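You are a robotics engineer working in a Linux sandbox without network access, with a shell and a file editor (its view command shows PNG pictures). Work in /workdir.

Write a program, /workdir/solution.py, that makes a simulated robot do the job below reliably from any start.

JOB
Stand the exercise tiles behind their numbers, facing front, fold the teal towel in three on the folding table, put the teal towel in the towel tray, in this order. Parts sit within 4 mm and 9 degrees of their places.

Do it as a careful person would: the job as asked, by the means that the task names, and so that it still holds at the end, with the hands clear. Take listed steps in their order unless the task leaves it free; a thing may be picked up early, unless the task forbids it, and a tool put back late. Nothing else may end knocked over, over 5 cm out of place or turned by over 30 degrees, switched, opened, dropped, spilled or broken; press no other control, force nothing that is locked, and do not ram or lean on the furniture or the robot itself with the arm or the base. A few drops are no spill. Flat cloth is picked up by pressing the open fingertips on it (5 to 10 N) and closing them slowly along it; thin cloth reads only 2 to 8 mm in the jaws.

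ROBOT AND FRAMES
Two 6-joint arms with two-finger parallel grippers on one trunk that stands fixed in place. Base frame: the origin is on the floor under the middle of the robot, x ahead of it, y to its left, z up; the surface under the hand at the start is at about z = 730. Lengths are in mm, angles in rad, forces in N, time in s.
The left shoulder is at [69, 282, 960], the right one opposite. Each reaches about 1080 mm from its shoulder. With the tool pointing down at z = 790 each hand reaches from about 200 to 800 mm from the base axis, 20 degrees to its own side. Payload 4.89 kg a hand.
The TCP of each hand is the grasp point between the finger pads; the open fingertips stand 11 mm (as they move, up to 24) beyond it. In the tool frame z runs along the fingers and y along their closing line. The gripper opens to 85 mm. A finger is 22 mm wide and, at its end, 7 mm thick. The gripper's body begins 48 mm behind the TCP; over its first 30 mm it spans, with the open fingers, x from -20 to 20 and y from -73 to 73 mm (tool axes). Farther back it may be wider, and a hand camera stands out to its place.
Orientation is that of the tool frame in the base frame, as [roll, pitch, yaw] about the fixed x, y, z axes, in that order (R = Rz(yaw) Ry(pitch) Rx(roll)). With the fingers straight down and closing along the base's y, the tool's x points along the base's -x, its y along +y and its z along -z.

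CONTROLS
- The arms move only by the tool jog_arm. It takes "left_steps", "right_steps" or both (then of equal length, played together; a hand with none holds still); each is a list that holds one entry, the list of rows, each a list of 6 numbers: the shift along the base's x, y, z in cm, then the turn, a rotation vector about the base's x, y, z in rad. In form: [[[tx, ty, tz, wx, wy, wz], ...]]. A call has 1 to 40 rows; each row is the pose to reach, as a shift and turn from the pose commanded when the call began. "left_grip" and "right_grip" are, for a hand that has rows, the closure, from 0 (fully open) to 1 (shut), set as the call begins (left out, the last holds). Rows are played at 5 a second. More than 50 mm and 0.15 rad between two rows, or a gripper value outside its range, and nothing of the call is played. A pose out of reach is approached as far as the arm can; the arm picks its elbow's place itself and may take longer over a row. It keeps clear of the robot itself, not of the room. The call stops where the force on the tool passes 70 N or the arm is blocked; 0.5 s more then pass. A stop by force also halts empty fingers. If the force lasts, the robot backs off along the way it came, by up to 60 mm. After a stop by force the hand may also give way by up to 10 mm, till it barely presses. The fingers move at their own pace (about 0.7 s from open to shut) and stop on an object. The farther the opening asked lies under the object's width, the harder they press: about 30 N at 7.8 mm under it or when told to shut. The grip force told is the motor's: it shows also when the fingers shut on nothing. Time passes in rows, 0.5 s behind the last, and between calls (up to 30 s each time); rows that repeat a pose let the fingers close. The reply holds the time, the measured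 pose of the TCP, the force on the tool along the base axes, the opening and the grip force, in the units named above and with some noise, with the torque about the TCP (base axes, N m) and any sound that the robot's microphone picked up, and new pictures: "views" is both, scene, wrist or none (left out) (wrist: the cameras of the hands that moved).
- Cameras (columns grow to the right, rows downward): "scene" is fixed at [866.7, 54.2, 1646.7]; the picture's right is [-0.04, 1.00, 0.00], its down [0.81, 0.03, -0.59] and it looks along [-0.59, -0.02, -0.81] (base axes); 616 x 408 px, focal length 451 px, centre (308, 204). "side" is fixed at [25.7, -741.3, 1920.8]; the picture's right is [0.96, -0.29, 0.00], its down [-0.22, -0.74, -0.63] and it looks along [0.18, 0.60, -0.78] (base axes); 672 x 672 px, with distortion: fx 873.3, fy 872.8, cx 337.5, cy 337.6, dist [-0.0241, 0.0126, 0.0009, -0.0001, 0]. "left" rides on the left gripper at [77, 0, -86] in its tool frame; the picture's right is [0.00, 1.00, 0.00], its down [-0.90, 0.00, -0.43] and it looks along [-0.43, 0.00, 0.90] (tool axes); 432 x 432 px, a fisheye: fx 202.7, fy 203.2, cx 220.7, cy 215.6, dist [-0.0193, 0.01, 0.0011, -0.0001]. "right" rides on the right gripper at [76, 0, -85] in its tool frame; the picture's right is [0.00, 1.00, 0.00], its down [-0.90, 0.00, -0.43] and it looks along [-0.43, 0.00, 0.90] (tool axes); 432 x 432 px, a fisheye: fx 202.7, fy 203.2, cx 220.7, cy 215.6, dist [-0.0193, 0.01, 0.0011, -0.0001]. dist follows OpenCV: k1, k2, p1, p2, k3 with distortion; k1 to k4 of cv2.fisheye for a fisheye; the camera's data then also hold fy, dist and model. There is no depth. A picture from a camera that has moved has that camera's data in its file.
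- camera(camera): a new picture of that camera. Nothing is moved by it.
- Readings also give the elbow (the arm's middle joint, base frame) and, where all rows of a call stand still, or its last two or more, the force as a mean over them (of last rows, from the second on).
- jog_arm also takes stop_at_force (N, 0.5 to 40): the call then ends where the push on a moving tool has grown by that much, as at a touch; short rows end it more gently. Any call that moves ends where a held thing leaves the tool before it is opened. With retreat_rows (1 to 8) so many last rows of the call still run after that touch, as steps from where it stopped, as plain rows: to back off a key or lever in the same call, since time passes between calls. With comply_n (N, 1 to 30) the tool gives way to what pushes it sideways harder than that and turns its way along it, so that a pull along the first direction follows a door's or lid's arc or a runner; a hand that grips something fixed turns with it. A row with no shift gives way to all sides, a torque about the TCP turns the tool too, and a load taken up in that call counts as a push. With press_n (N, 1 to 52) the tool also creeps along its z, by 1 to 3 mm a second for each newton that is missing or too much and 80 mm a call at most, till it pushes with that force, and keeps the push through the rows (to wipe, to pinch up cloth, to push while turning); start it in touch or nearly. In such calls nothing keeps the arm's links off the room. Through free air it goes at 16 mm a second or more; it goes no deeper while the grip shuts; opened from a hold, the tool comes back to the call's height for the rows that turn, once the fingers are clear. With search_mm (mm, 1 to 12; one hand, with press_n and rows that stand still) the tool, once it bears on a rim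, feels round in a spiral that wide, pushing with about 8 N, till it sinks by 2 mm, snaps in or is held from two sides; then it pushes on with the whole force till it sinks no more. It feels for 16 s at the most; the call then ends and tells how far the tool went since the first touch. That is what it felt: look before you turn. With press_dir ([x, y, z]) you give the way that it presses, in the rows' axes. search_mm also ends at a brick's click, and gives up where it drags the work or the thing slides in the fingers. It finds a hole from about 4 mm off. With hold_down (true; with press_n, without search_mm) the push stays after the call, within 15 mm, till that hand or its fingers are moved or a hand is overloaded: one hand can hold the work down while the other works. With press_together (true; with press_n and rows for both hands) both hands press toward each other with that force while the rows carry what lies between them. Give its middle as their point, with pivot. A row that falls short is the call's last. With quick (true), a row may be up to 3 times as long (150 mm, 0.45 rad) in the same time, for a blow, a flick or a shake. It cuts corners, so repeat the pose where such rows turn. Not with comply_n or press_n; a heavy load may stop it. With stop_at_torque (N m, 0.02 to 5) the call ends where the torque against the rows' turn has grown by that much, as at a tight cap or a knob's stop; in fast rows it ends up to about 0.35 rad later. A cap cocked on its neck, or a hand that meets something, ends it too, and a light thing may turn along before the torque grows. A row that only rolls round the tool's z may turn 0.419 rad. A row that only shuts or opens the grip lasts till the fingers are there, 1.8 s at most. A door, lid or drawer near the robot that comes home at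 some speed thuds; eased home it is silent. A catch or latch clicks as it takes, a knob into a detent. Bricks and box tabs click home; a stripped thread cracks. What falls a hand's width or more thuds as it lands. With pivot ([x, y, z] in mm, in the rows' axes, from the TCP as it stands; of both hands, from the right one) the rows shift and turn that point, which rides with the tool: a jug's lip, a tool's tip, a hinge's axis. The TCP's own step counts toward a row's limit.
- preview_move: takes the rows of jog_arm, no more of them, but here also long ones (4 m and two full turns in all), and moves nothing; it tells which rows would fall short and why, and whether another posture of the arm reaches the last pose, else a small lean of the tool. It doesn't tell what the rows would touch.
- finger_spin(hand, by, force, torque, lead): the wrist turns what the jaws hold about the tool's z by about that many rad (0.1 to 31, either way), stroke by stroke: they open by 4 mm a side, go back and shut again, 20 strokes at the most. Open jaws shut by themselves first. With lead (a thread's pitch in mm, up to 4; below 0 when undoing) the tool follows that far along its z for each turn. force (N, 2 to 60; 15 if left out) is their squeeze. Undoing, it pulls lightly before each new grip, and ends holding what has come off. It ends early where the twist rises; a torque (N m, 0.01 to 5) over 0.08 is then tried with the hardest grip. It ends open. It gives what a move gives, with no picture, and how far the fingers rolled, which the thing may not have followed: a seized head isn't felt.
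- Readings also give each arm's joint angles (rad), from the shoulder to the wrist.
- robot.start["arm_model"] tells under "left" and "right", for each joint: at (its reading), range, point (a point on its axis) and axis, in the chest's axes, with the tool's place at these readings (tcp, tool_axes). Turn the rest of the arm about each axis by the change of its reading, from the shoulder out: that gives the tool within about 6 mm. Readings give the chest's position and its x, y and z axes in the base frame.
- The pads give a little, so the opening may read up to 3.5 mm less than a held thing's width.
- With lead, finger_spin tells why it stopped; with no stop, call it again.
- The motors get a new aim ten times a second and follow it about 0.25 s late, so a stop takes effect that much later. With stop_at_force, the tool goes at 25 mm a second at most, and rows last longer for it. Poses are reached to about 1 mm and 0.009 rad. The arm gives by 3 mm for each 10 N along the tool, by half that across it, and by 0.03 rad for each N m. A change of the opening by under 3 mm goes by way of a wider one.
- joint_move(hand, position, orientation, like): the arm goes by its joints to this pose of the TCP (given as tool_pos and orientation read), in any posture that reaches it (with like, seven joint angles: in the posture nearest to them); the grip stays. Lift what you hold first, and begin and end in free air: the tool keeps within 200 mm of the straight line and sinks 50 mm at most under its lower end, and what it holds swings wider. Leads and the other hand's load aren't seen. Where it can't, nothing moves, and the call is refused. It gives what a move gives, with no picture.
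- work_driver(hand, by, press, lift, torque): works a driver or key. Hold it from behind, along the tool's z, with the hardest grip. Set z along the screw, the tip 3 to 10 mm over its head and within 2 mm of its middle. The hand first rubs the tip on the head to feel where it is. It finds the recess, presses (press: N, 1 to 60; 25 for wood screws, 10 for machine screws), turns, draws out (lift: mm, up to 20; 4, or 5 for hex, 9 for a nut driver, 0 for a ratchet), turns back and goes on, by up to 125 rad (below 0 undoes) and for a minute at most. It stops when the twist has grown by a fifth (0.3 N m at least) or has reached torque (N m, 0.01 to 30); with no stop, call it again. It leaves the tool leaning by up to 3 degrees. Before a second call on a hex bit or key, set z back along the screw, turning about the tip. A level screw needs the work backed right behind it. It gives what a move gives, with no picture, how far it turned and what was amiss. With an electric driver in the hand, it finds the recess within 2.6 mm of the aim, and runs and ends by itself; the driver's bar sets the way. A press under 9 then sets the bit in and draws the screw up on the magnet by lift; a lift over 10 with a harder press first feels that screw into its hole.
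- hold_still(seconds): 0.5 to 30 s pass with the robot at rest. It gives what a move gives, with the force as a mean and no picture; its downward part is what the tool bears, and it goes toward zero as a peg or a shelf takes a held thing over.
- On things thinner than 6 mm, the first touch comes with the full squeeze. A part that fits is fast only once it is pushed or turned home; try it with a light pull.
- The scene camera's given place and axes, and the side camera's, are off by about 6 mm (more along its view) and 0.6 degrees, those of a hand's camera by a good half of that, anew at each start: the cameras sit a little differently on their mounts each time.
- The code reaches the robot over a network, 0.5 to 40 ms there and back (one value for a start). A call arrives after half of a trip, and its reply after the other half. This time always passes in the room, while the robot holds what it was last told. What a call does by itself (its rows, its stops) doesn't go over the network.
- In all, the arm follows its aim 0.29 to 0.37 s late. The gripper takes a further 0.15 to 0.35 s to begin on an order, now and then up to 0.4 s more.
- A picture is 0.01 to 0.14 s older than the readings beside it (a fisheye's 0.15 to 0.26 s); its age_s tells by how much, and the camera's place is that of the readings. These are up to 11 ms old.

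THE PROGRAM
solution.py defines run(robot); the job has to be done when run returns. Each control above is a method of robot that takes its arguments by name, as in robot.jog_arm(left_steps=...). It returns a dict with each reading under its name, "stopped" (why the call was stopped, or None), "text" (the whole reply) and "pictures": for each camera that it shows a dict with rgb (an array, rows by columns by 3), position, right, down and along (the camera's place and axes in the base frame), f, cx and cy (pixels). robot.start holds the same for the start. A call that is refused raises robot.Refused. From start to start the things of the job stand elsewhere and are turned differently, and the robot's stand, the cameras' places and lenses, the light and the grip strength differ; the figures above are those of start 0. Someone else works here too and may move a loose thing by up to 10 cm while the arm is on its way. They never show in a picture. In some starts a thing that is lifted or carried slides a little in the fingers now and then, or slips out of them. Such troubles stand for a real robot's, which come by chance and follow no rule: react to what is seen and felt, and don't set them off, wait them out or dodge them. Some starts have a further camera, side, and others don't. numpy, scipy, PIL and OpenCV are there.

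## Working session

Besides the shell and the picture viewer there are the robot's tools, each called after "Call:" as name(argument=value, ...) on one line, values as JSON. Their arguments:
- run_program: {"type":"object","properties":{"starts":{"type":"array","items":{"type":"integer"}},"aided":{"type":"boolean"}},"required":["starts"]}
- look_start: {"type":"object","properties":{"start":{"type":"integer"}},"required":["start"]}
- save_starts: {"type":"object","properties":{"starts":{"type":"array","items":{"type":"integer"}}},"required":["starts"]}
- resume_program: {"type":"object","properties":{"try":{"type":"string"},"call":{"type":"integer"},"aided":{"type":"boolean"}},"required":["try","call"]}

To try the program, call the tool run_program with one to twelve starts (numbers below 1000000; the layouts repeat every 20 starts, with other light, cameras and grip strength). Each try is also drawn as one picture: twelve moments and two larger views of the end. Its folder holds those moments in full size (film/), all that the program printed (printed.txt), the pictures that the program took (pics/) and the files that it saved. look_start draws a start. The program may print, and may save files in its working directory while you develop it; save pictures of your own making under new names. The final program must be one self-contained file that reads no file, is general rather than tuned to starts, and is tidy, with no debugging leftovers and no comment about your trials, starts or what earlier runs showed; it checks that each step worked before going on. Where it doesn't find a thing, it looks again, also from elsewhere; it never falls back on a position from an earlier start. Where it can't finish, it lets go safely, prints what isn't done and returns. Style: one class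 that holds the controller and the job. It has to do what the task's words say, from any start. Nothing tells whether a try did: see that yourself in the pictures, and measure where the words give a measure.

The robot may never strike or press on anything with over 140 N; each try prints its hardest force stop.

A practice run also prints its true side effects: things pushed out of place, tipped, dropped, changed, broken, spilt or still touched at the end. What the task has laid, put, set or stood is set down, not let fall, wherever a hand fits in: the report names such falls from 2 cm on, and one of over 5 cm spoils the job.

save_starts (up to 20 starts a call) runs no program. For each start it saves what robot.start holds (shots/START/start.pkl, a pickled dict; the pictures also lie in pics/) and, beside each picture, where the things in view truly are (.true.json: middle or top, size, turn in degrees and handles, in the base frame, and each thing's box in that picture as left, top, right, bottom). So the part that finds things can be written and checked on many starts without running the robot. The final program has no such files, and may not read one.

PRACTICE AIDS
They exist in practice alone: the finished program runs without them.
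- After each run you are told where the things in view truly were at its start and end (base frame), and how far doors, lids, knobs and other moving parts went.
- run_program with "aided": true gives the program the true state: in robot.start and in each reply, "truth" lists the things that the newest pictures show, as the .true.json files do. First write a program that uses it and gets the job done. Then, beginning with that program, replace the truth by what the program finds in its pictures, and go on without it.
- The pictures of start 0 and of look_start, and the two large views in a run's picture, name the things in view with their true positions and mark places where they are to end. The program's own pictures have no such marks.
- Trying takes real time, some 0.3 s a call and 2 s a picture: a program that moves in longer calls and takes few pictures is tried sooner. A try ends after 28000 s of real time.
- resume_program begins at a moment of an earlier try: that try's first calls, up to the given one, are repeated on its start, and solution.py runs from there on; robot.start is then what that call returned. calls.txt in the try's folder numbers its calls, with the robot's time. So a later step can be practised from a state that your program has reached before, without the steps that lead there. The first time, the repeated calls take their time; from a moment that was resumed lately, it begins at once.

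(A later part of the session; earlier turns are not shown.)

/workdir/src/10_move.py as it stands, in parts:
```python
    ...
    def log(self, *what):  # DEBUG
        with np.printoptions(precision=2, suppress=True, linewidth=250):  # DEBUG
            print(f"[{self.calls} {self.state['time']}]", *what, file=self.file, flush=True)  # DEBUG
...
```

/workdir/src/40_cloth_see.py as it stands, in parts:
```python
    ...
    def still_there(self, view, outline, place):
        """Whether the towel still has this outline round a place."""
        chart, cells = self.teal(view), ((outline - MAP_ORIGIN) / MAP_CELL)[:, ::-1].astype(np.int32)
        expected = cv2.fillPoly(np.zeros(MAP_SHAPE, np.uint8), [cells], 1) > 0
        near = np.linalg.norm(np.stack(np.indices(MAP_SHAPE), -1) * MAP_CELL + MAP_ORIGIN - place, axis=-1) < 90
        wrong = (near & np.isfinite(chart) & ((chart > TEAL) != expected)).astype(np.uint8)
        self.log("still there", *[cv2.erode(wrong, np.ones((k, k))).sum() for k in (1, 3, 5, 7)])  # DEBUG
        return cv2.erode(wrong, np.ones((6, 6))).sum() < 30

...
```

Call:
run_program(starts=[0,1,3,4,5,6,8,9,12,13,15,18], aided=true)

```text
start 0: the program ran to its end; ended at 399 s after 193 calls; force stops 0; side effects: none; picture: runs/027_start0/film.png
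truly, at the start (base frame, mm): exercise stand middle [517.0, 91.0, 743.0], turned -92.0 degrees; exercise tile middle [605.0, 93.0, 777.0], turned -92.0 degrees; exercise tile middle [601.0, -13.0, 777.0], turned -92.0 degrees; exercise tile middle [612.0, 305.0, 777.0], turned -92.0 degrees; exercise tile middle [603.0, 40.0, 777.0], turned -92.0 degrees; exercise tile middle [610.0, 252.0, 777.0], turned -92.0 degrees; exercise tile middle [607.0, 146.0, 777.0], turned -92.0 degrees; exercise tile middle [609.0, 199.0, 777.0], turned -92.0 degrees; teal towel middle [351.0, -201.0, 750.0], its own corners [[349.0, -227.0, 733.0], [418.0, -303.0, 737.0], [436.0, -81.0, 743.0], [172.0, -141.0, 733.0]], 33% lying open; folding table top [585.0, -345.0, 730.0], turned -90.0 degrees; towel tray top [345.0, 175.0, 735.0], turned -90.0 degrees; thumb nut middle [637.0, 455.0, 737.0], turned -90.0 degrees; press cap middle [688.0, 455.0, 738.0], turned -90.0 degrees; thumb nut middle [583.0, 455.0, 737.0], turned -90.0 degrees; press cap middle [736.0, 455.0, 738.0], turned -90.0 degrees; tile holder middle [603.0, 146.0, 743.0], turned -92.0 degrees
truly, at the end (base frame, mm): exercise stand middle [517.0, 91.0, 743.0], turned -92.0 degrees; exercise tile middle [605.0, 93.0, 777.0], turned -92.0 degrees; exercise tile middle [601.0, -13.0, 777.0], turned -92.0 degrees; exercise tile middle [612.0, 305.0, 777.0], turned -92.0 degrees; exercise tile middle [603.0, 40.0, 777.0], turned -92.0 degrees; exercise tile middle [610.0, 252.0, 777.0], turned -92.0 degrees; exercise tile middle [607.0, 146.0, 777.0], turned -92.0 degrees; exercise tile middle [609.0, 199.0, 777.0], turned -92.0 degrees; teal towel middle [350.0, 180.0, 744.0], its own corners [[281.0, 45.0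, 750.0], [292.0, 330.0, 743.0], [431.0, 323.0, 744.0], [426.0, 33.0, 749.0]], 34% lying open; folding table top [585.0, -345.0, 730.0], turned -90.0 degrees; towel tray top [345.0, 175.0, 735.0], turned -90.0 degrees; thumb nut middle [475.0, 455.0, 737.0], turned -90.0 degrees; thumb nut middle [529.0, 455.0, 737.0], turned -90.0 degrees; keeper strip middle [600.0, 562.0, 746.0], turned -90.0 degrees; keeper strip middle [600.0, 514.0, 746.0], turned -90.0 degrees; keeper strip middle [600.0, 610.0, 746.0], turned -90.0 degrees
The job is done.

start 1: the program ran to its end; ended at 1293 s after 596 calls; force stops 0; side effects: none; picture: runs/027_start1/film.png
truly, at the start (base frame, mm): exercise stand middle [521.0, 149.0, 743.0], turned -94.0 degrees; exercise tile middle [617.0, 86.0, 777.0], turned -89.0 degrees; exercise tile middle [620.0, -20.0, 777.0], turned -89.0 degrees; exercise tile middle [612.0, 298.0, 777.0], turned -89.0 degrees; exercise tile middle [618.0, 33.0, 777.0], turned -89.0 degrees; exercise tile middle [613.0, 245.0, 777.0], turned -89.0 degrees; exercise tile middle [616.0, 139.0, 777.0], turned -89.0 degrees; exercise tile middle [614.0, 192.0, 777.0], turned -89.0 degrees; teal towel middle [351.0, -201.0, 750.0], its own corners [[349.0, -227.0, 733.0], [418.0, -303.0, 737.0], [436.0, -81.0, 743.0], [172.0, -141.0, 733.0]], 33% lying open; folding table top [585.0, -345.0, 730.0], turned -90.0 degrees; towel tray top [345.0, 175.0, 735.0], turned -90.0 degrees; tile holder middle [612.0, 139.0, 743.0], turned -89.0 degrees; thumb nut middle [637.0, 455.0, 737.0], turned -90.0 degrees; thumb nut middle [583.0, 455.0, 737.0], turned -90.0 degrees; press cap middle [688.0, 455.0, 738.0], turned -90.0 degrees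; thumb nut middle [529.0, 455.0, 737.0], turned -90.0 degrees
truly, at the end (base frame, mm): exercise stand middle [521.0, 149.0, 743.0], turned -94.0 degrees; exercise tile middle [616.0, 86.0, 777.0], turned -89.0 degrees; exercise tile middle [619.0, -20.0, 777.0], turned -89.0 degrees; exercise tile middle [612.0, 298.0, 777.0], turned -89.0 degrees; exercise tile middle [618.0, 33.0, 777.0], turned -89.0 degrees; exercise tile middle [613.0, 245.0, 777.0], turned -89.0 degrees; exercise tile middle [615.0, 139.0, 777.0], turned -89.0 degrees; exercise tile middle [614.0, 192.0, 777.0], turned -89.0 degrees; teal towel middle [437.0, -409.0, 743.0], its own corners [[381.0, -288.0, 757.0], [398.0, -567.0, 733.0], [432.0, -413.0, 733.0], [403.0, -255.0, 733.0]], 32% lying open; folding table top [585.0, -345.0, 730.0], turned -90.0 degrees; towel tray top [345.0, 175.0, 735.0], turned -90.0 degrees; thumb nut middle [475.0, 455.0, 737.0], turned -90.0 degrees; thumb nut middle [529.0, 455.0, 737.0], turned -90.0 degrees; keeper strip middle [600.0, 562.0, 746.0], turned -90.0 degrees; keeper strip middle [600.0, 514.0, 746.0], turned -90.0 degrees; keeper strip middle [600.0, 610.0, 746.0], turned -90.0 degrees
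Stopped: the towel does not come to lie as it should.
Not done: fold the towel in three; put the towel in the tray.

start 3: the program ran to its end; ended at 1247 s after 559 calls; force stops 0; side effects: none; picture: runs/027_start3/film.png
truly, at the start (base frame, mm): exercise stand middle [513.0, 123.0, 743.0], turned -89.0 degrees; exercise tile middle [632.0, 87.0, 777.0], turned -88.0 degrees; exercise tile middle [635.0, -19.0, 777.0], turned -88.0 degrees; exercise tile middle [625.0, 298.0, 777.0], turned -88.0 degrees; exercise tile middle [633.0, 34.0, 777.0], turned -88.0 degrees; exercise tile middle [626.0, 245.0, 777.0], turned -88.0 degrees; exercise tile middle [630.0, 140.0, 777.0], turned -88.0 degrees; exercise tile middle [628.0, 193.0, 777.0], turned -88.0 degrees; teal towel middle [351.0, -201.0, 750.0], its own corners [[349.0, -227.0, 733.0], [418.0, -302.0, 737.0], [436.0, -81.0, 743.0], [172.0, -141.0, 733.0]], 33% lying open; folding table top [585.0, -345.0, 730.0], turned -90.0 degrees; towel tray top [345.0, 175.0, 735.0], turned -90.0 degrees; tile holder middle [626.0, 139.0, 743.0], turned -88.0 degrees; purple shorts middle [800.0, -357.0, 768.0], its own corners (two of the hem, then the upper outer ends) [[756.0, -343.0, 736.0], [756.0, -473.0, 736.0], [860.0, -479.0, 741.0], [896.0, -333.0, 737.0]], the middle of its top edge [816.0, -433.0, 736.0], 18% lying open; thumb nut middle [637.0, 455.0, 737.0], turned -90.0 degrees; thumb nut middle [583.0, 455.0, 737.0], turned -90.0 degrees; press cap middle [688.0, 455.0, 738.0], turned -90.0 degrees
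truly, at the end (base frame, mm): exercise stand middle [513.0, 123.0, 743.0], turned -89.0 degrees; exercise tile middle [632.0, 87.0, 777.0], turned -88.0 degrees; exercise tile middle [635.0, -19.0, 777.0], turned -88.0 degrees; exercise tile middle [625.0, 298.0, 777.0], turned -88.0 degrees; exercise tile middle [633.0, 34.0, 777.0], turned -88.0 degrees; exercise tile middle [626.0, 245.0, 777.0], turned -88.0 degrees; exercise tile middle [630.0, 140.0, 777.0], turned -88.0 degrees; exercise tile middle [628.0, 193.0, 777.0], turned -88.0 degrees; teal towel middle [456.0, -437.0, 746.0], its own corners [[380.0, -326.0, 742.0], [392.0, -572.0, 736.0], [374.0, -441.0, 733.0], [454.0, -281.0, 733.0]], 28% lying open; folding table top [585.0, -345.0, 730.0], turned -90.0 degrees; towel tray top [345.0, 175.0, 735.0], turned -90.0 degrees; thumb nut middle [475.0, 455.0, 737.0], turned -90.0 degrees; thumb nut middle [529.0, 455.0, 737.0], turned -90.0 degrees; keeper strip middle [600.0, 562.0, 746.0], turned -90.0 degrees; keeper strip middle [600.0, 514.0, 746.0], turned -90.0 degrees; keeper strip middle [600.0, 610.0, 746.0], turned -90.0 degrees
Stopped: the towel does not come to lie as it should.
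Not done: fold the towel in three; put the towel in the tray.

start 4: the program ran to its end; ended at 879 s after 410 calls; force stops 0; side effects: gym towel is still touched; picture: runs/027_start4/film.png
truly, at the start (base frame, mm): exercise stand middle [510.0, 55.0, 743.0], turned -88.0 degrees; exercise tile middle [613.0, 21.0, 777.0], turned -91.0 degrees; exercise tile middle [611.0, -85.0, 777.0], turned -91.0 degrees; exercise tile middle [619.0, 233.0, 777.0], turned -91.0 degrees; exercise tile middle [612.0, -32.0, 777.0], turned -91.0 degrees; exercise tile middle [617.0, 180.0, 777.0], turned -91.0 degrees; exercise tile middle [615.0, 74.0, 777.0], turned -91.0 degrees; exercise tile middle [616.0, 127.0, 777.0], turned -91.0 degrees; teal towel middle [351.0, -301.0, 750.0], its own corners [[349.0, -327.0, 733.0], [418.0, -403.0, 737.0], [436.0, -181.0, 743.0], [172.0, -241.0, 733.0]], 33% lying open; folding table top [585.0, -445.0, 730.0], turned -90.0 degrees; towel tray top [345.0, 75.0, 735.0], turned -90.0 degrees; tile holder middle [611.0, 74.0, 743.0], turned -91.0 degrees; thumb nut middle [529.0, 355.0, 737.0], turned -90.0 degrees; towel tray middle [345.0, 75.0, 745.0], turned -90.0 degrees; thumb nut middle [583.0, 355.0, 737.0], turned -90.0 degrees; purple shorts middle [790.0, -457.0, 768.0], its own corners (two of the hem, then the upper outer ends) [[745.0, -444.0, 736.0], [747.0, -575.0, 736.0], [851.0, -579.0, 741.0], [885.0, -433.0, 737.0]], the middle of its top edge [806.0, -534.0, 736.0], 18% lying open
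truly, at the end (base frame, mm): exercise stand middle [510.0, 55.0, 743.0], turned -88.0 degrees; exercise tile middle [613.0, 21.0, 777.0], turned -91.0 degrees; exercise tile middle [611.0, -85.0, 777.0], turned -91.0 degrees; exercise tile middle [619.0, 233.0, 777.0], turned -91.0 degrees; exercise tile middle [612.0, -32.0, 777.0], turned -91.0 degrees; exercise tile middle [617.0, 180.0, 777.0], turned -91.0 degrees; exercise tile middle [615.0, 74.0, 777.0], turned -91.0 degrees; exercise tile middle [616.0, 127.0, 777.0], turned -91.0 degrees; teal towel middle [353.0, 24.0, 863.0], its own corners [[344.0, 41.0, 1089.0], [273.0, 16.0, 863.0], [278.0, 125.0, 741.0], [258.0, 79.0, 738.0]], 15% lying open; folding table top [585.0, -445.0, 730.0], turned -90.0 degrees; towel tray top [345.0, 75.0, 735.0], turned -90.0 degrees; towel tray middle [345.0, 75.0, 745.0], turned -90.0 degrees; stopwatch middle [601.0, -830.0, 739.0], turned -82.0 degrees
Stopped: stopped in row 18 (left hand): the arm was blocked (arm near the other arm); the commanded pose is now the measured one.
Not done: fold the towel in three; put the towel in the tray.

start 5: the program ran to its end; ended at 1095 s after 533 calls; force stops 0; side effects: none; picture: runs/027_start5/film.png
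truly, at the start (base frame, mm): exercise stand middle [520.0, 167.0, 743.0], turned -91.0 degrees; exercise tile middle [600.0, 117.0, 777.0], turned -90.0 degrees; exercise tile middle [601.0, 11.0, 777.0], turned -90.0 degrees; exercise tile middle [599.0, 329.0, 777.0], turned -90.0 degrees; exercise tile middle [601.0, 64.0, 777.0], turned -90.0 degrees; exercise tile middle [599.0, 276.0, 777.0], turned -90.0 degrees; exercise tile middle [600.0, 170.0, 777.0], turned -90.0 degrees; exercise tile middle [600.0, 223.0, 777.0], turned -90.0 degrees; teal towel middle [351.0, -201.0, 750.0], its own corners [[349.0, -227.0, 733.0], [418.0, -303.0, 737.0], [436.0, -81.0, 743.0], [172.0, -141.0, 733.0]], 33% lying open; folding table top [585.0, -345.0, 730.0], turned -90.0 degrees; towel tray top [345.0, 175.0, 735.0], turned -90.0 degrees; tile holder middle [596.0, 170.0, 743.0], turned -90.0 degrees; wash basket middle [823.0, -269.0, 772.0], turned -88.0 degrees; towel tray middle [345.0, 175.0, 745.0], turned -90.0 degrees; purple shorts middle [822.0, -399.0, 768.0], its own corners (two of the hem, then the upper outer ends) [[776.0, -390.0, 736.0], [790.0, -520.0, 736.0], [895.0, -514.0, 741.0], [914.0, -365.0, 737.0]], the middle of its top edge [845.0, -473.0, 736.0], 18% lying open; thumb nut middle [529.0, 455.0, 737.0], turned -90.0 degrees
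truly, at the end (base frame, mm): exercise stand middle [520.0, 167.0, 743.0], turned -91.0 degrees; exercise tile middle [600.0, 117.0, 777.0], turned -90.0 degrees; exercise tile middle [601.0, 11.0, 777.0], turned -90.0 degrees; exercise tile middle [599.0, 329.0, 777.0], turned -90.0 degrees; exercise tile middle [601.0, 64.0, 777.0], turned -90.0 degrees; exercise tile middle [599.0, 276.0, 777.0], turned -90.0 degrees; exercise tile middle [600.0, 170.0, 777.0], turned -90.0 degrees; exercise tile middle [600.0, 223.0, 777.0], turned -90.0 degrees; teal towel middle [505.0, -232.0, 735.0], its own corners [[504.0, -384.0, 743.0], [499.0, -93.0, 741.0], [330.0, -80.0, 733.0], [326.0, -377.0, 735.0]], 69% lying open; folding table top [585.0, -345.0, 730.0], turned -90.0 degrees; towel tray top [345.0, 175.0, 735.0], turned -90.0 degrees; thumb nut middle [475.0, 455.0, 737.0], turned -90.0 degrees; thumb nut middle [529.0, 455.0, 737.0], turned -90.0 degrees; keeper strip middle [600.0, 562.0, 746.0], turned -90.0 degrees; keeper strip middle [600.0, 514.0, 746.0], turned -90.0 degrees; keeper strip middle [600.0, 610.0, 746.0], turned -90.0 degrees
Stopped: the towel does not come to lie as it should.
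Not done: fold the towel in three; put the towel in the tray.

start 6: the program ran to its end; ended at 1181 s after 559 calls; force stops 0; side effects: none; picture: runs/027_start6/film.png
truly, at the start (base frame, mm): exercise stand middle [521.0, 139.0, 743.0], turned -87.0 degrees; exercise tile middle [623.0, 105.0, 777.0], turned -87.0 degrees; exercise tile middle [628.0, 0.0, 777.0], turned -87.0 degrees; exercise tile middle [613.0, 317.0, 777.0], turned -87.0 degrees; exercise tile middle [625.0, 53.0, 777.0], turned -87.0 degrees; exercise tile middle [616.0, 264.0, 777.0], turned -87.0 degrees; exercise tile middle [621.0, 158.0, 777.0], turned -87.0 degrees; exercise tile middle [618.0, 211.0, 777.0], turned -87.0 degrees; teal towel middle [351.0, -201.0, 750.0], its own corners [[349.0, -227.0, 733.0], [418.0, -303.0, 737.0], [436.0, -81.0, 743.0], [172.0, -141.0, 733.0]], 33% lying open; folding table top [585.0, -345.0, 730.0], turned -90.0 degrees; towel tray top [345.0, 175.0, 735.0], turned -90.0 degrees; tile holder middle [617.0, 158.0, 743.0], turned -87.0 degrees; thumb nut middle [583.0, 455.0, 737.0], turned -90.0 degrees; thumb nut middle [637.0, 455.0, 737.0], turned -90.0 degrees; thumb nut middle [529.0, 455.0, 737.0], turned -90.0 degrees; press cap middle [688.0, 455.0, 738.0], turned -90.0 degrees
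truly, at the end (base frame, mm): exercise stand middle [521.0, 139.0, 743.0], turned -87.0 degrees; exercise tile middle [623.0, 105.0, 777.0], turned -87.0 degrees; exercise tile middle [628.0, 0.0, 777.0], turned -87.0 degrees; exercise tile middle [613.0, 317.0, 777.0], turned -87.0 degrees; exercise tile middle [625.0, 53.0, 777.0], turned -87.0 degrees; exercise tile middle [616.0, 264.0, 777.0], turned -87.0 degrees; exercise tile middle [621.0, 158.0, 777.0], turned -87.0 degrees; exercise tile middle [618.0, 211.0, 777.0], turned -87.0 degrees; teal towel middle [428.0, -355.0, 741.0], its own corners [[358.0, -608.0, 748.0], [561.0, -519.0, 733.0], [456.0, -123.0, 733.0], [476.0, -194.0, 733.0]], 55% lying open; folding table top [585.0, -345.0, 730.0], turned -90.0 degrees; towel tray top [345.0, 175.0, 735.0], turned -90.0 degrees; thumb nut middle [475.0, 455.0, 737.0], turned -90.0 degrees; thumb nut middle [529.0, 455.0, 737.0], turned -90.0 degrees; keeper strip middle [600.0, 562.0, 746.0], turned -90.0 degrees; keeper strip middle [600.0, 514.0, 746.0], turned -90.0 degrees; keeper strip middle [600.0, 610.0, 746.0], turned -90.0 degrees
Stopped: the towel does not come to lie as it should.
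Not done: fold the towel in three; put the towel in the tray.

start 8: the program ran to its end; ended at 521 s after 249 calls; force stops 0; side effects: none; picture: runs/027_start8/film.png
truly, at the start (base frame, mm): exercise stand middle [566.0, 155.0, 743.0], turned -90.0 degrees; exercise tile middle [663.0, 107.0, 777.0], turned -94.0 degrees; exercise tile middle [655.0, 2.0, 777.0], turned -94.0 degrees; exercise tile middle [680.0, 319.0, 777.0], turned -94.0 degrees; exercise tile middle [659.0, 54.0, 777.0], turned -94.0 degrees; exercise tile middle [676.0, 266.0, 777.0], turned -94.0 degrees; exercise tile middle [667.0, 160.0, 777.0], turned -94.0 degrees; exercise tile middle [671.0, 213.0, 777.0], turned -94.0 degrees; teal towel middle [401.0, -201.0, 750.0], its own corners [[399.0, -227.0, 733.0], [468.0, -303.0, 737.0], [486.0, -81.0, 743.0], [222.0, -141.0, 733.0]], 33% lying open; folding table top [635.0, -345.0, 730.0], turned -90.0 degrees; towel tray top [395.0, 175.0, 735.0], turned -90.0 degrees; towel tray middle [395.0, 175.0, 745.0], turned -90.0 degrees; tile holder middle [663.0, 160.0, 743.0], turned -94.0 degrees; wash basket middle [884.0, -285.0, 772.0], turned -87.0 degrees; thumb nut middle [525.0, 455.0, 737.0], turned -90.0 degrees; thumb nut middle [579.0, 455.0, 737.0], turned -90.0 degrees
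truly, at the end (base frame, mm): exercise stand middle [566.0, 155.0, 743.0], turned -90.0 degrees; exercise tile middle [663.0, 107.0, 777.0], turned -94.0 degrees; exercise tile middle [655.0, 2.0, 777.0], turned -94.0 degrees; exercise tile middle [680.0, 319.0, 777.0], turned -94.0 degrees; exercise tile middle [659.0, 54.0, 777.0], turned -94.0 degrees; exercise tile middle [676.0, 266.0, 777.0], turned -94.0 degrees; exercise tile middle [667.0, 160.0, 777.0], turned -94.0 degrees; exercise tile middle [671.0, 213.0, 777.0], turned -94.0 degrees; teal towel middle [406.0, 180.0, 744.0], its own corners [[479.0, 324.0, 752.0], [488.0, 34.0, 747.0], [347.0, 39.0, 750.0], [337.0, 317.0, 751.0]], 34% lying open; folding table top [635.0, -345.0, 730.0], turned -90.0 degrees; towel tray top [395.0, 175.0, 735.0], turned -90.0 degrees; thumb nut middle [525.0, 455.0, 737.0], turned -90.0 degrees; thumb nut middle [579.0, 455.0, 737.0], turned -90.0 degrees; keeper strip middle [650.0, 562.0, 746.0], turned -90.0 degrees; keeper strip middle [650.0, 514.0, 746.0], turned -90.0 degrees; keeper strip middle [650.0, 610.0, 746.0], turned -90.0 degrees
The job is done.

start 9: the program ran to its end; ended at 1091 s after 559 calls; force stops 0; side effects: towel tray was pushed out of place; picture: runs/027_start9/film.png
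truly, at the start (base frame, mm): exercise stand middle [512.0, 173.0, 743.0], turned -89.0 degrees; exercise tile middle [606.0, 220.0, 777.0], turned -94.0 degrees; exercise tile middle [598.0, 114.0, 777.0], turned -94.0 degrees; exercise tile middle [622.0, 432.0, 777.0], turned -94.0 degrees; exercise tile middle [602.0, 167.0, 777.0], turned -94.0 degrees; exercise tile middle [618.0, 379.0, 777.0], turned -94.0 degrees; exercise tile middle [610.0, 273.0, 777.0], turned -94.0 degrees; exercise tile middle [614.0, 326.0, 777.0], turned -94.0 degrees; teal towel middle [351.0, -101.0, 750.0], its own corners [[349.0, -127.0, 733.0], [418.0, -203.0, 737.0], [436.0, 19.0, 743.0], [172.0, -41.0, 733.0]], 33% lying open; folding table top [585.0, -245.0, 730.0], turned -90.0 degrees; towel tray top [345.0, 275.0, 735.0], turned -90.0 degrees; tile holder middle [606.0, 273.0, 743.0], turned -94.0 degrees; thumb nut middle [637.0, 555.0, 737.0], turned -90.0 degrees; press cap middle [688.0, 555.0, 738.0], turned -90.0 degrees; thumb nut middle [583.0, 555.0, 737.0], turned -90.0 degrees; press cap middle [736.0, 555.0, 738.0], turned -90.0 degrees
truly, at the end (base frame, mm): exercise stand middle [512.0, 173.0, 743.0], turned -89.0 degrees; exercise tile middle [606.0, 220.0, 777.0], turned -94.0 degrees; exercise tile middle [598.0, 114.0, 777.0], turned -94.0 degrees; exercise tile middle [622.0, 432.0, 777.0], turned -94.0 degrees; exercise tile middle [602.0, 167.0, 777.0], turned -94.0 degrees; exercise tile middle [618.0, 379.0, 777.0], turned -94.0 degrees; exercise tile middle [610.0, 273.0, 777.0], turned -94.0 degrees; exercise tile middle [614.0, 326.0, 777.0], turned -94.0 degrees; teal towel middle [513.0, -239.0, 737.0], its own corners [[523.0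, -96.0, 750.0], [548.0, -366.0, 765.0], [342.0, -385.0, 735.0], [349.0, -92.0, 741.0]], 64% lying open; folding table top [585.0, -245.0, 730.0], turned -90.0 degrees; towel tray top [319.0, 116.0, 735.0], turned -91.0 degrees; thumb nut middle [475.0, 555.0, 737.0], turned -90.0 degrees; thumb nut middle [529.0, 555.0, 737.0], turned -90.0 degrees; thumb nut middle [583.0, 555.0, 737.0], turned -90.0 degrees; keeper strip middle [600.0, 614.0, 746.0], turned -90.0 degrees; stopwatch middle [601.0, -630.0, 739.0], turned -82.0 degrees
Stopped: the towel does not come to lie as it should.
Not done: fold the towel in three; put the towel in the tray.

start 12: the program ran to its end; ended at 1234 s after 583 calls; force stops 0; side effects: none; picture: runs/027_start12/film.png
truly, at the start (base frame, mm): exercise stand middle [525.0, 190.0, 743.0], turned -84.0 degrees; exercise tile middle [629.0, 183.0, 777.0], turned -89.0 degrees; exercise tile middle [632.0, 77.0, 777.0], turned -89.0 degrees; exercise tile middle [624.0, 395.0, 777.0], turned -89.0 degrees; exercise tile middle [631.0, 130.0, 777.0], turned -89.0 degrees; exercise tile middle [626.0, 342.0, 777.0], turned -89.0 degrees; exercise tile middle [628.0, 236.0, 777.0], turned -89.0 degrees; exercise tile middle [627.0, 289.0, 777.0], turned -89.0 degrees; teal towel middle [351.0, -101.0, 750.0], its own corners [[349.0, -127.0, 733.0], [418.0, -203.0, 737.0], [436.0, 19.0, 743.0], [172.0, -41.0, 733.0]], 33% lying open; folding table top [585.0, -245.0, 730.0], turned -90.0 degrees; towel tray top [345.0, 275.0, 735.0], turned -90.0 degrees; press cap middle [688.0, 555.0, 738.0], turned -90.0 degrees; thumb nut middle [637.0, 555.0, 737.0], turned -90.0 degrees; press cap middle [736.0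, 555.0, 738.0], turned -90.0 degrees; thumb nut middle [583.0, 555.0, 737.0], turned -90.0 degrees; tile holder middle [624.0, 236.0, 743.0], turned -89.0 degrees
truly, at the end (base frame, mm): exercise stand middle [525.0, 190.0, 743.0], turned -84.0 degrees; exercise tile middle [629.0, 183.0, 777.0], turned -89.0 degrees; exercise tile middle [632.0, 77.0, 777.0], turned -89.0 degrees; exercise tile middle [624.0, 395.0, 777.0], turned -89.0 degrees; exercise tile middle [631.0, 130.0, 777.0], turned -89.0 degrees; exercise tile middle [626.0, 342.0, 777.0], turned -89.0 degrees; exercise tile middle [628.0, 236.0, 777.0], turned -89.0 degrees; exercise tile middle [627.0, 289.0, 777.0], turned -89.0 degrees; teal towel middle [572.0, -300.0, 744.0], its own corners [[611.0, -299.0, 769.0], [621.0, -324.0, 732.0], [609.0, -165.0, 733.0], [529.0, -105.0, 737.0]], 37% lying open; folding table top [585.0, -245.0, 730.0], turned -90.0 degrees; towel tray top [345.0, 275.0, 735.0], turned -90.0 degrees; thumb nut middle [475.0, 555.0, 737.0], turned -90.0 degrees; thumb nut middle [529.0, 555.0, 737.0], turned -90.0 degrees; thumb nut middle [583.0, 555.0, 737.0], turned -90.0 degrees; keeper strip middle [600.0, 614.0, 746.0], turned -90.0 degrees; stopwatch middle [601.0, -630.0, 739.0], turned -82.0 degrees
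Stopped: the towel does not come to lie as it should.
Not done: fold the towel in three; put the towel in the tray.

start 13: the program ran to its end; ended at 1109 s after 554 calls; force stops 0; side effects: none; picture: runs/027_start13/film.png
truly, at the start (base frame, mm): exercise stand middle [516.0, 255.0, 743.0], turned -90.0 degrees; exercise tile middle [594.0, 175.0, 777.0], turned -91.0 degrees; exercise tile middle [592.0, 69.0, 777.0], turned -91.0 degrees; exercise tile middle [598.0, 387.0, 777.0], turned -91.0 degrees; exercise tile middle [593.0, 122.0, 777.0], turned -91.0 degrees; exercise tile middle [597.0, 334.0, 777.0], turned -91.0 degrees; exercise tile middle [595.0, 228.0, 777.0], turned -91.0 degrees; exercise tile middle [596.0, 281.0, 777.0], turned -91.0 degrees; teal towel middle [351.0, -101.0, 750.0], its own corners [[349.0, -127.0, 733.0], [418.0, -203.0, 737.0], [436.0, 19.0, 743.0], [172.0, -41.0, 733.0]], 33% lying open; folding table top [585.0, -245.0, 730.0], turned -90.0 degrees; towel tray top [345.0, 275.0, 735.0], turned -90.0 degrees; thumb nut middle [475.0, 555.0, 737.0], turned -90.0 degrees; thumb nut middle [529.0, 555.0, 737.0], turned -90.0 degrees; tile holder middle [591.0, 228.0, 743.0], turned -91.0 degrees; towel tray middle [345.0, 275.0, 745.0], turned -90.0 degrees; thumb nut middle [583.0, 555.0, 737.0], turned -90.0 degrees
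truly, at the end (base frame, mm): exercise stand middle [516.0, 255.0, 743.0], turned -90.0 degrees; exercise tile middle [594.0, 175.0, 777.0], turned -91.0 degrees; exercise tile middle [592.0, 69.0, 777.0], turned -91.0 degrees; exercise tile middle [598.0, 387.0, 777.0], turned -91.0 degrees; exercise tile middle [593.0, 122.0, 777.0], turned -91.0 degrees; exercise tile middle [597.0, 334.0, 777.0], turned -91.0 degrees; exercise tile middle [595.0, 228.0, 777.0], turned -91.0 degrees; exercise tile middle [596.0, 281.0, 777.0], turned -91.0 degrees; teal towel middle [434.0, -336.0, 741.0], its own corners [[389.0, -92.0, 736.0], [520.0, -253.0, 749.0], [437.0, -581.0, 733.0], [465.0, -433.0, 733.0]], 52% lying open; folding table top [585.0, -245.0, 730.0], turned -90.0 degrees; towel tray top [345.0, 275.0, 735.0], turned -90.0 degrees; thumb nut middle [475.0, 555.0, 737.0], turned -90.0 degrees; thumb nut middle [529.0, 555.0, 737.0], turned -90.0 degrees; thumb nut middle [583.0, 555.0, 737.0], turned -90.0 degrees; keeper strip middle [600.0, 614.0, 746.0], turned -90.0 degrees; stopwatch middle [601.0, -630.0, 739.0], turned -82.0 degrees
Stopped: the towel does not come to lie as it should.
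Not done: fold the towel in three; put the towel in the tray.

start 15: the program ran to its end; ended at 287 s after 141 calls; force stops 0; side effects: none; picture: runs/027_start15/film.png
truly, at the start (base frame, mm): exercise stand middle [533.0, 212.0, 743.0], turned -92.0 degrees; exercise tile middle [618.0, 198.0, 777.0], turned -90.0 degrees; exercise tile middle [618.0, 92.0, 777.0], turned -90.0 degrees; exercise tile middle [617.0, 410.0, 777.0], turned -90.0 degrees; exercise tile middle [618.0, 145.0, 777.0], turned -90.0 degrees; exercise tile middle [618.0, 357.0, 777.0], turned -90.0 degrees; exercise tile middle [618.0, 251.0, 777.0], turned -90.0 degrees; exercise tile middle [618.0, 304.0, 777.0], turned -90.0 degrees; teal towel middle [351.0, -101.0, 750.0], its own corners [[349.0, -127.0, 733.0], [418.0, -203.0, 737.0], [436.0, 19.0, 743.0], [172.0, -41.0, 733.0]], 33% lying open; folding table top [585.0, -245.0, 730.0], turned -90.0 degrees; towel tray top [345.0, 275.0, 735.0], turned -90.0 degrees; tile holder middle [614.0, 251.0, 743.0], turned -90.0 degrees; towel tray middle [345.0, 275.0, 745.0], turned -90.0 degrees; thumb nut middle [529.0, 555.0, 737.0], turned -90.0 degrees; thumb nut middle [475.0, 555.0, 737.0], turned -90.0 degrees; thumb nut middle [583.0, 555.0, 737.0], turned -90.0 degrees
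truly, at the end (base frame, mm): exercise stand middle [533.0, 212.0, 743.0], turned -92.0 degrees; exercise tile middle [618.0, 198.0, 777.0], turned -90.0 degrees; exercise tile middle [618.0, 92.0, 777.0], turned -90.0 degrees; exercise tile middle [617.0, 410.0, 777.0], turned -90.0 degrees; exercise tile middle [618.0, 145.0, 777.0], turned -90.0 degrees; exercise tile middle [618.0, 357.0, 777.0], turned -90.0 degrees; exercise tile middle [618.0, 251.0, 777.0], turned -90.0 degrees; exercise tile middle [618.0, 304.0, 777.0], turned -90.0 degrees; teal towel middle [343.0, 278.0, 746.0], its own corners [[284.0, 136.0, 749.0], [276.0, 421.0, 749.0], [420.0, 428.0, 741.0], [435.0, 136.0, 738.0]], 35% lying open; folding table top [585.0, -245.0, 730.0], turned -90.0 degrees; towel tray top [345.0, 275.0, 735.0], turned -90.0 degrees; thumb nut middle [475.0, 555.0, 737.0], turned -90.0 degrees; thumb nut middle [529.0, 555.0, 737.0], turned -90.0 degrees; thumb nut middle [583.0, 555.0, 737.0], turned -90.0 degrees; keeper strip middle [600.0, 614.0, 746.0], turned -90.0 degrees; stopwatch middle [601.0, -630.0, 739.0], turned -82.0 degrees
The job is done.

start 18: the program ran to its end; ended at 1247 s after 571 calls; force stops 0; side effects: none; picture: runs/027_start18/film.png
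truly, at the start (base frame, mm): exercise stand middle [527.0, 274.0, 743.0], turned -93.0 degrees; exercise tile middle [620.0, 202.0, 777.0], turned -90.0 degrees; exercise tile middle [620.0, 96.0, 777.0], turned -90.0 degrees; exercise tile middle [620.0, 414.0, 777.0], turned -90.0 degrees; exercise tile middle [620.0, 149.0, 777.0], turned -90.0 degrees; exercise tile middle [620.0, 361.0, 777.0], turned -90.0 degrees; exercise tile middle [620.0, 255.0, 777.0], turned -90.0 degrees; exercise tile middle [620.0, 308.0, 777.0], turned -90.0 degrees; teal towel middle [351.0, -101.0, 750.0], its own corners [[349.0, -127.0, 733.0], [418.0, -203.0, 737.0], [436.0, 19.0, 743.0], [172.0, -41.0, 733.0]], 33% lying open; folding table top [585.0, -245.0, 730.0], turned -90.0 degrees; towel tray top [345.0, 275.0, 735.0], turned -90.0 degrees; tile holder middle [616.0, 255.0, 743.0], turned -90.0 degrees; thumb nut middle [529.0, 555.0, 737.0], turned -90.0 degrees; thumb nut middle [475.0, 555.0, 737.0], turned -90.0 degrees; thumb nut middle [583.0, 555.0, 737.0], turned -90.0 degrees; towel tray middle [345.0, 275.0, 745.0], turned -90.0 degrees
truly, at the end (base frame, mm): exercise stand middle [527.0, 274.0, 743.0], turned -93.0 degrees; exercise tile middle [620.0, 202.0, 777.0], turned -90.0 degrees; exercise tile middle [620.0, 96.0, 777.0], turned -90.0 degrees; exercise tile middle [620.0, 414.0, 777.0], turned -90.0 degrees; exercise tile middle [620.0, 149.0, 777.0], turned -90.0 degrees; exercise tile middle [620.0, 361.0, 777.0], turned -90.0 degrees; exercise tile middle [620.0, 255.0, 777.0], turned -90.0 degrees; exercise tile middle [620.0, 308.0, 777.0], turned -90.0 degrees; teal towel middle [578.0, -154.0, 740.0], its own corners [[617.0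, 30.0, 733.0], [537.0, -250.0, 733.0], [638.0, -334.0, 733.0], [625.0, -44.0, 775.0]], 40% lying open; folding table top [585.0, -245.0, 730.0], turned -90.0 degrees; towel tray top [345.0, 275.0, 735.0], turned -90.0 degrees; thumb nut middle [475.0, 555.0, 737.0], turned -90.0 degrees; thumb nut middle [529.0, 555.0, 737.0], turned -90.0 degrees; thumb nut middle [583.0, 555.0, 737.0], turned -90.0 degrees; keeper strip middle [600.0, 614.0, 746.0], turned -90.0 degrees; stopwatch middle [601.0, -630.0, 739.0], turned -82.0 degrees
Stopped: the towel does not come to lie as it should.
Not done: fold the towel in three; put the towel in the tray.
```

```bash
cd /workdir; cat > t17.py <<'EOF'
import re,sys,glob,numpy as np
for pat in sys.argv[1:]:
  for d in sorted(glob.glob('runs/'+pat)):
    out=[]; cur=''; tow=''
    for l in open(d+'/log.txt'):
        m=re.search(r'\] towel \[.*\] \[.*\] \[(.*)\] (\d+) ',l)
        if m: tow=str(round(int(m.group(2))/1350))
        if 'STEP' in l: out.append(cur); cur=tow+'%'
        m=re.search(r'\] span ([\d.]+)',l)
        if m: cur+='s%d'%float(m.group(1))
        if '] missed' in l: cur+='M:'+{'moved':'mv','reach':'rch','corners':'2c','cloth':'no','towel':'get','fingers':'sl'}.get(l.split()[-1],l.split()[-1])
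        if '] slipped' in l: cur+='S'
        if 'INJECT' in l: cur+='!'
    print(d[9:],' '.join(out+[cur]))
EOF
python3 t17.py '027_*'; grep -h "still there" runs/027_*/log.txt | awk '$2+0<80' | cut -d']' -f2 | tr '\n' ';' | sed 's/still there//g'
```

```text
start0  32%!S 46%s327 90%M:rch 90% 50%s247 63%s264 67% 34% 34%
start1  32%!S 31%M:no 31%M:no 31%M:no 31% 43%s431 82%s223 63% 45%s443 87%s255 66%M:no 65% 35%s282 42%s308 47% 41%s401 73%s432 97% 43%s438 64%M:rch 64% 35%s440 51%s268 63%
start12  32%!S 24%s272 44%s263 66% 34%s282 41%s296 44% 59%s365 60%s258 62% 41%M:no 42%s283 67%S 49% 36%s252 32%M:get 32%M:no 32%M:no 32% 41%s465 75%s225 63% 41%M:no 42%s279
start13  32%s221 62%!S 28%s281 50%s274 36%S 35%M:no 34%M:no 34% 32%M:no 33%M:no 34%M:no 34% 49%M:no 49%S 28% 48%M:get 48%M:get 48%S 51%S 51% 49%s436 98%s270 64% 50%M:no
start15  32%s224 62%s268 66% 35%! 35% 35%
start18  32%!S 30%s464 51%s466 51% 44%M:no 44%M:no 44% 40%s481 58%s462 51% 43%s470 76%M:rch 76% 65%M:rch 65%M:rch 65%S 65%M:no 65% 72%s447 96%s270 64% 33%M:no 34%s303 42%M:no
start3  32%s221 63%!S 38%s404 95%M:rch 96%S 97% 38%s414 72%M:rch 72% 45%s272 44%s268 64% 29%s252 38%s371 74% 46%s388 93%M:rch 93% 53%s308 46%s286 60% 30%s399 87%s277 63%
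start4  32%s225 63%s267!S 33%s356 60%M:no 60% 49%s368 94%s257 64% 31%s375 41%s373 56% 38%s330 62%M:rch 62% 45%M:rch 45%M:rch 45% 29%
start5  32%s223 63%s271 67%!M:sl 51%s273 39%s273 40% 36%M:no 38%s293 44% 34%s301 47%M:no 47% 31%M:rch 32%M:rch 32% 31%s468 62%M:rch 62%S 65% 49%M:rch 49%M:rch 49% 48%s266 53%s265
start6  32%s226 61%s267 67%! 39% 32%s429 50%M:rch 50% 46%s294 48%s368 86% 38%s433 45%s439 53% 46%s427 83%M:rch 83% 50%s381 95%M:rch 95% 50%s266 45%M:no 45% 34%s431 54%M:rch
start8  32%s222 59%s268 66% 35%! 25% 27%s263 68%s274 69%s277 67% 35% 35%
start9  32%s229 60%s269 68% 36%! 34%M:mv 34% 31% 31% 30% 37%M:rch 37%M:rch 37% 41%M:no 40%s465 55%M:no 55% 53%M:no 54%M:no 55% 42%s410 73%M:rch 74% 40%s250 45%s181
  88 7 0 0;  95 13 0 0;  74 7 0 0;  99 16 0 0;  95 16 0 0;  102 16 0 0;  121 27 1 0;  91 14 0 0;  98 18 0 0;  93 18 0 0;  134 37 4 0;  91 11 0 0;
```

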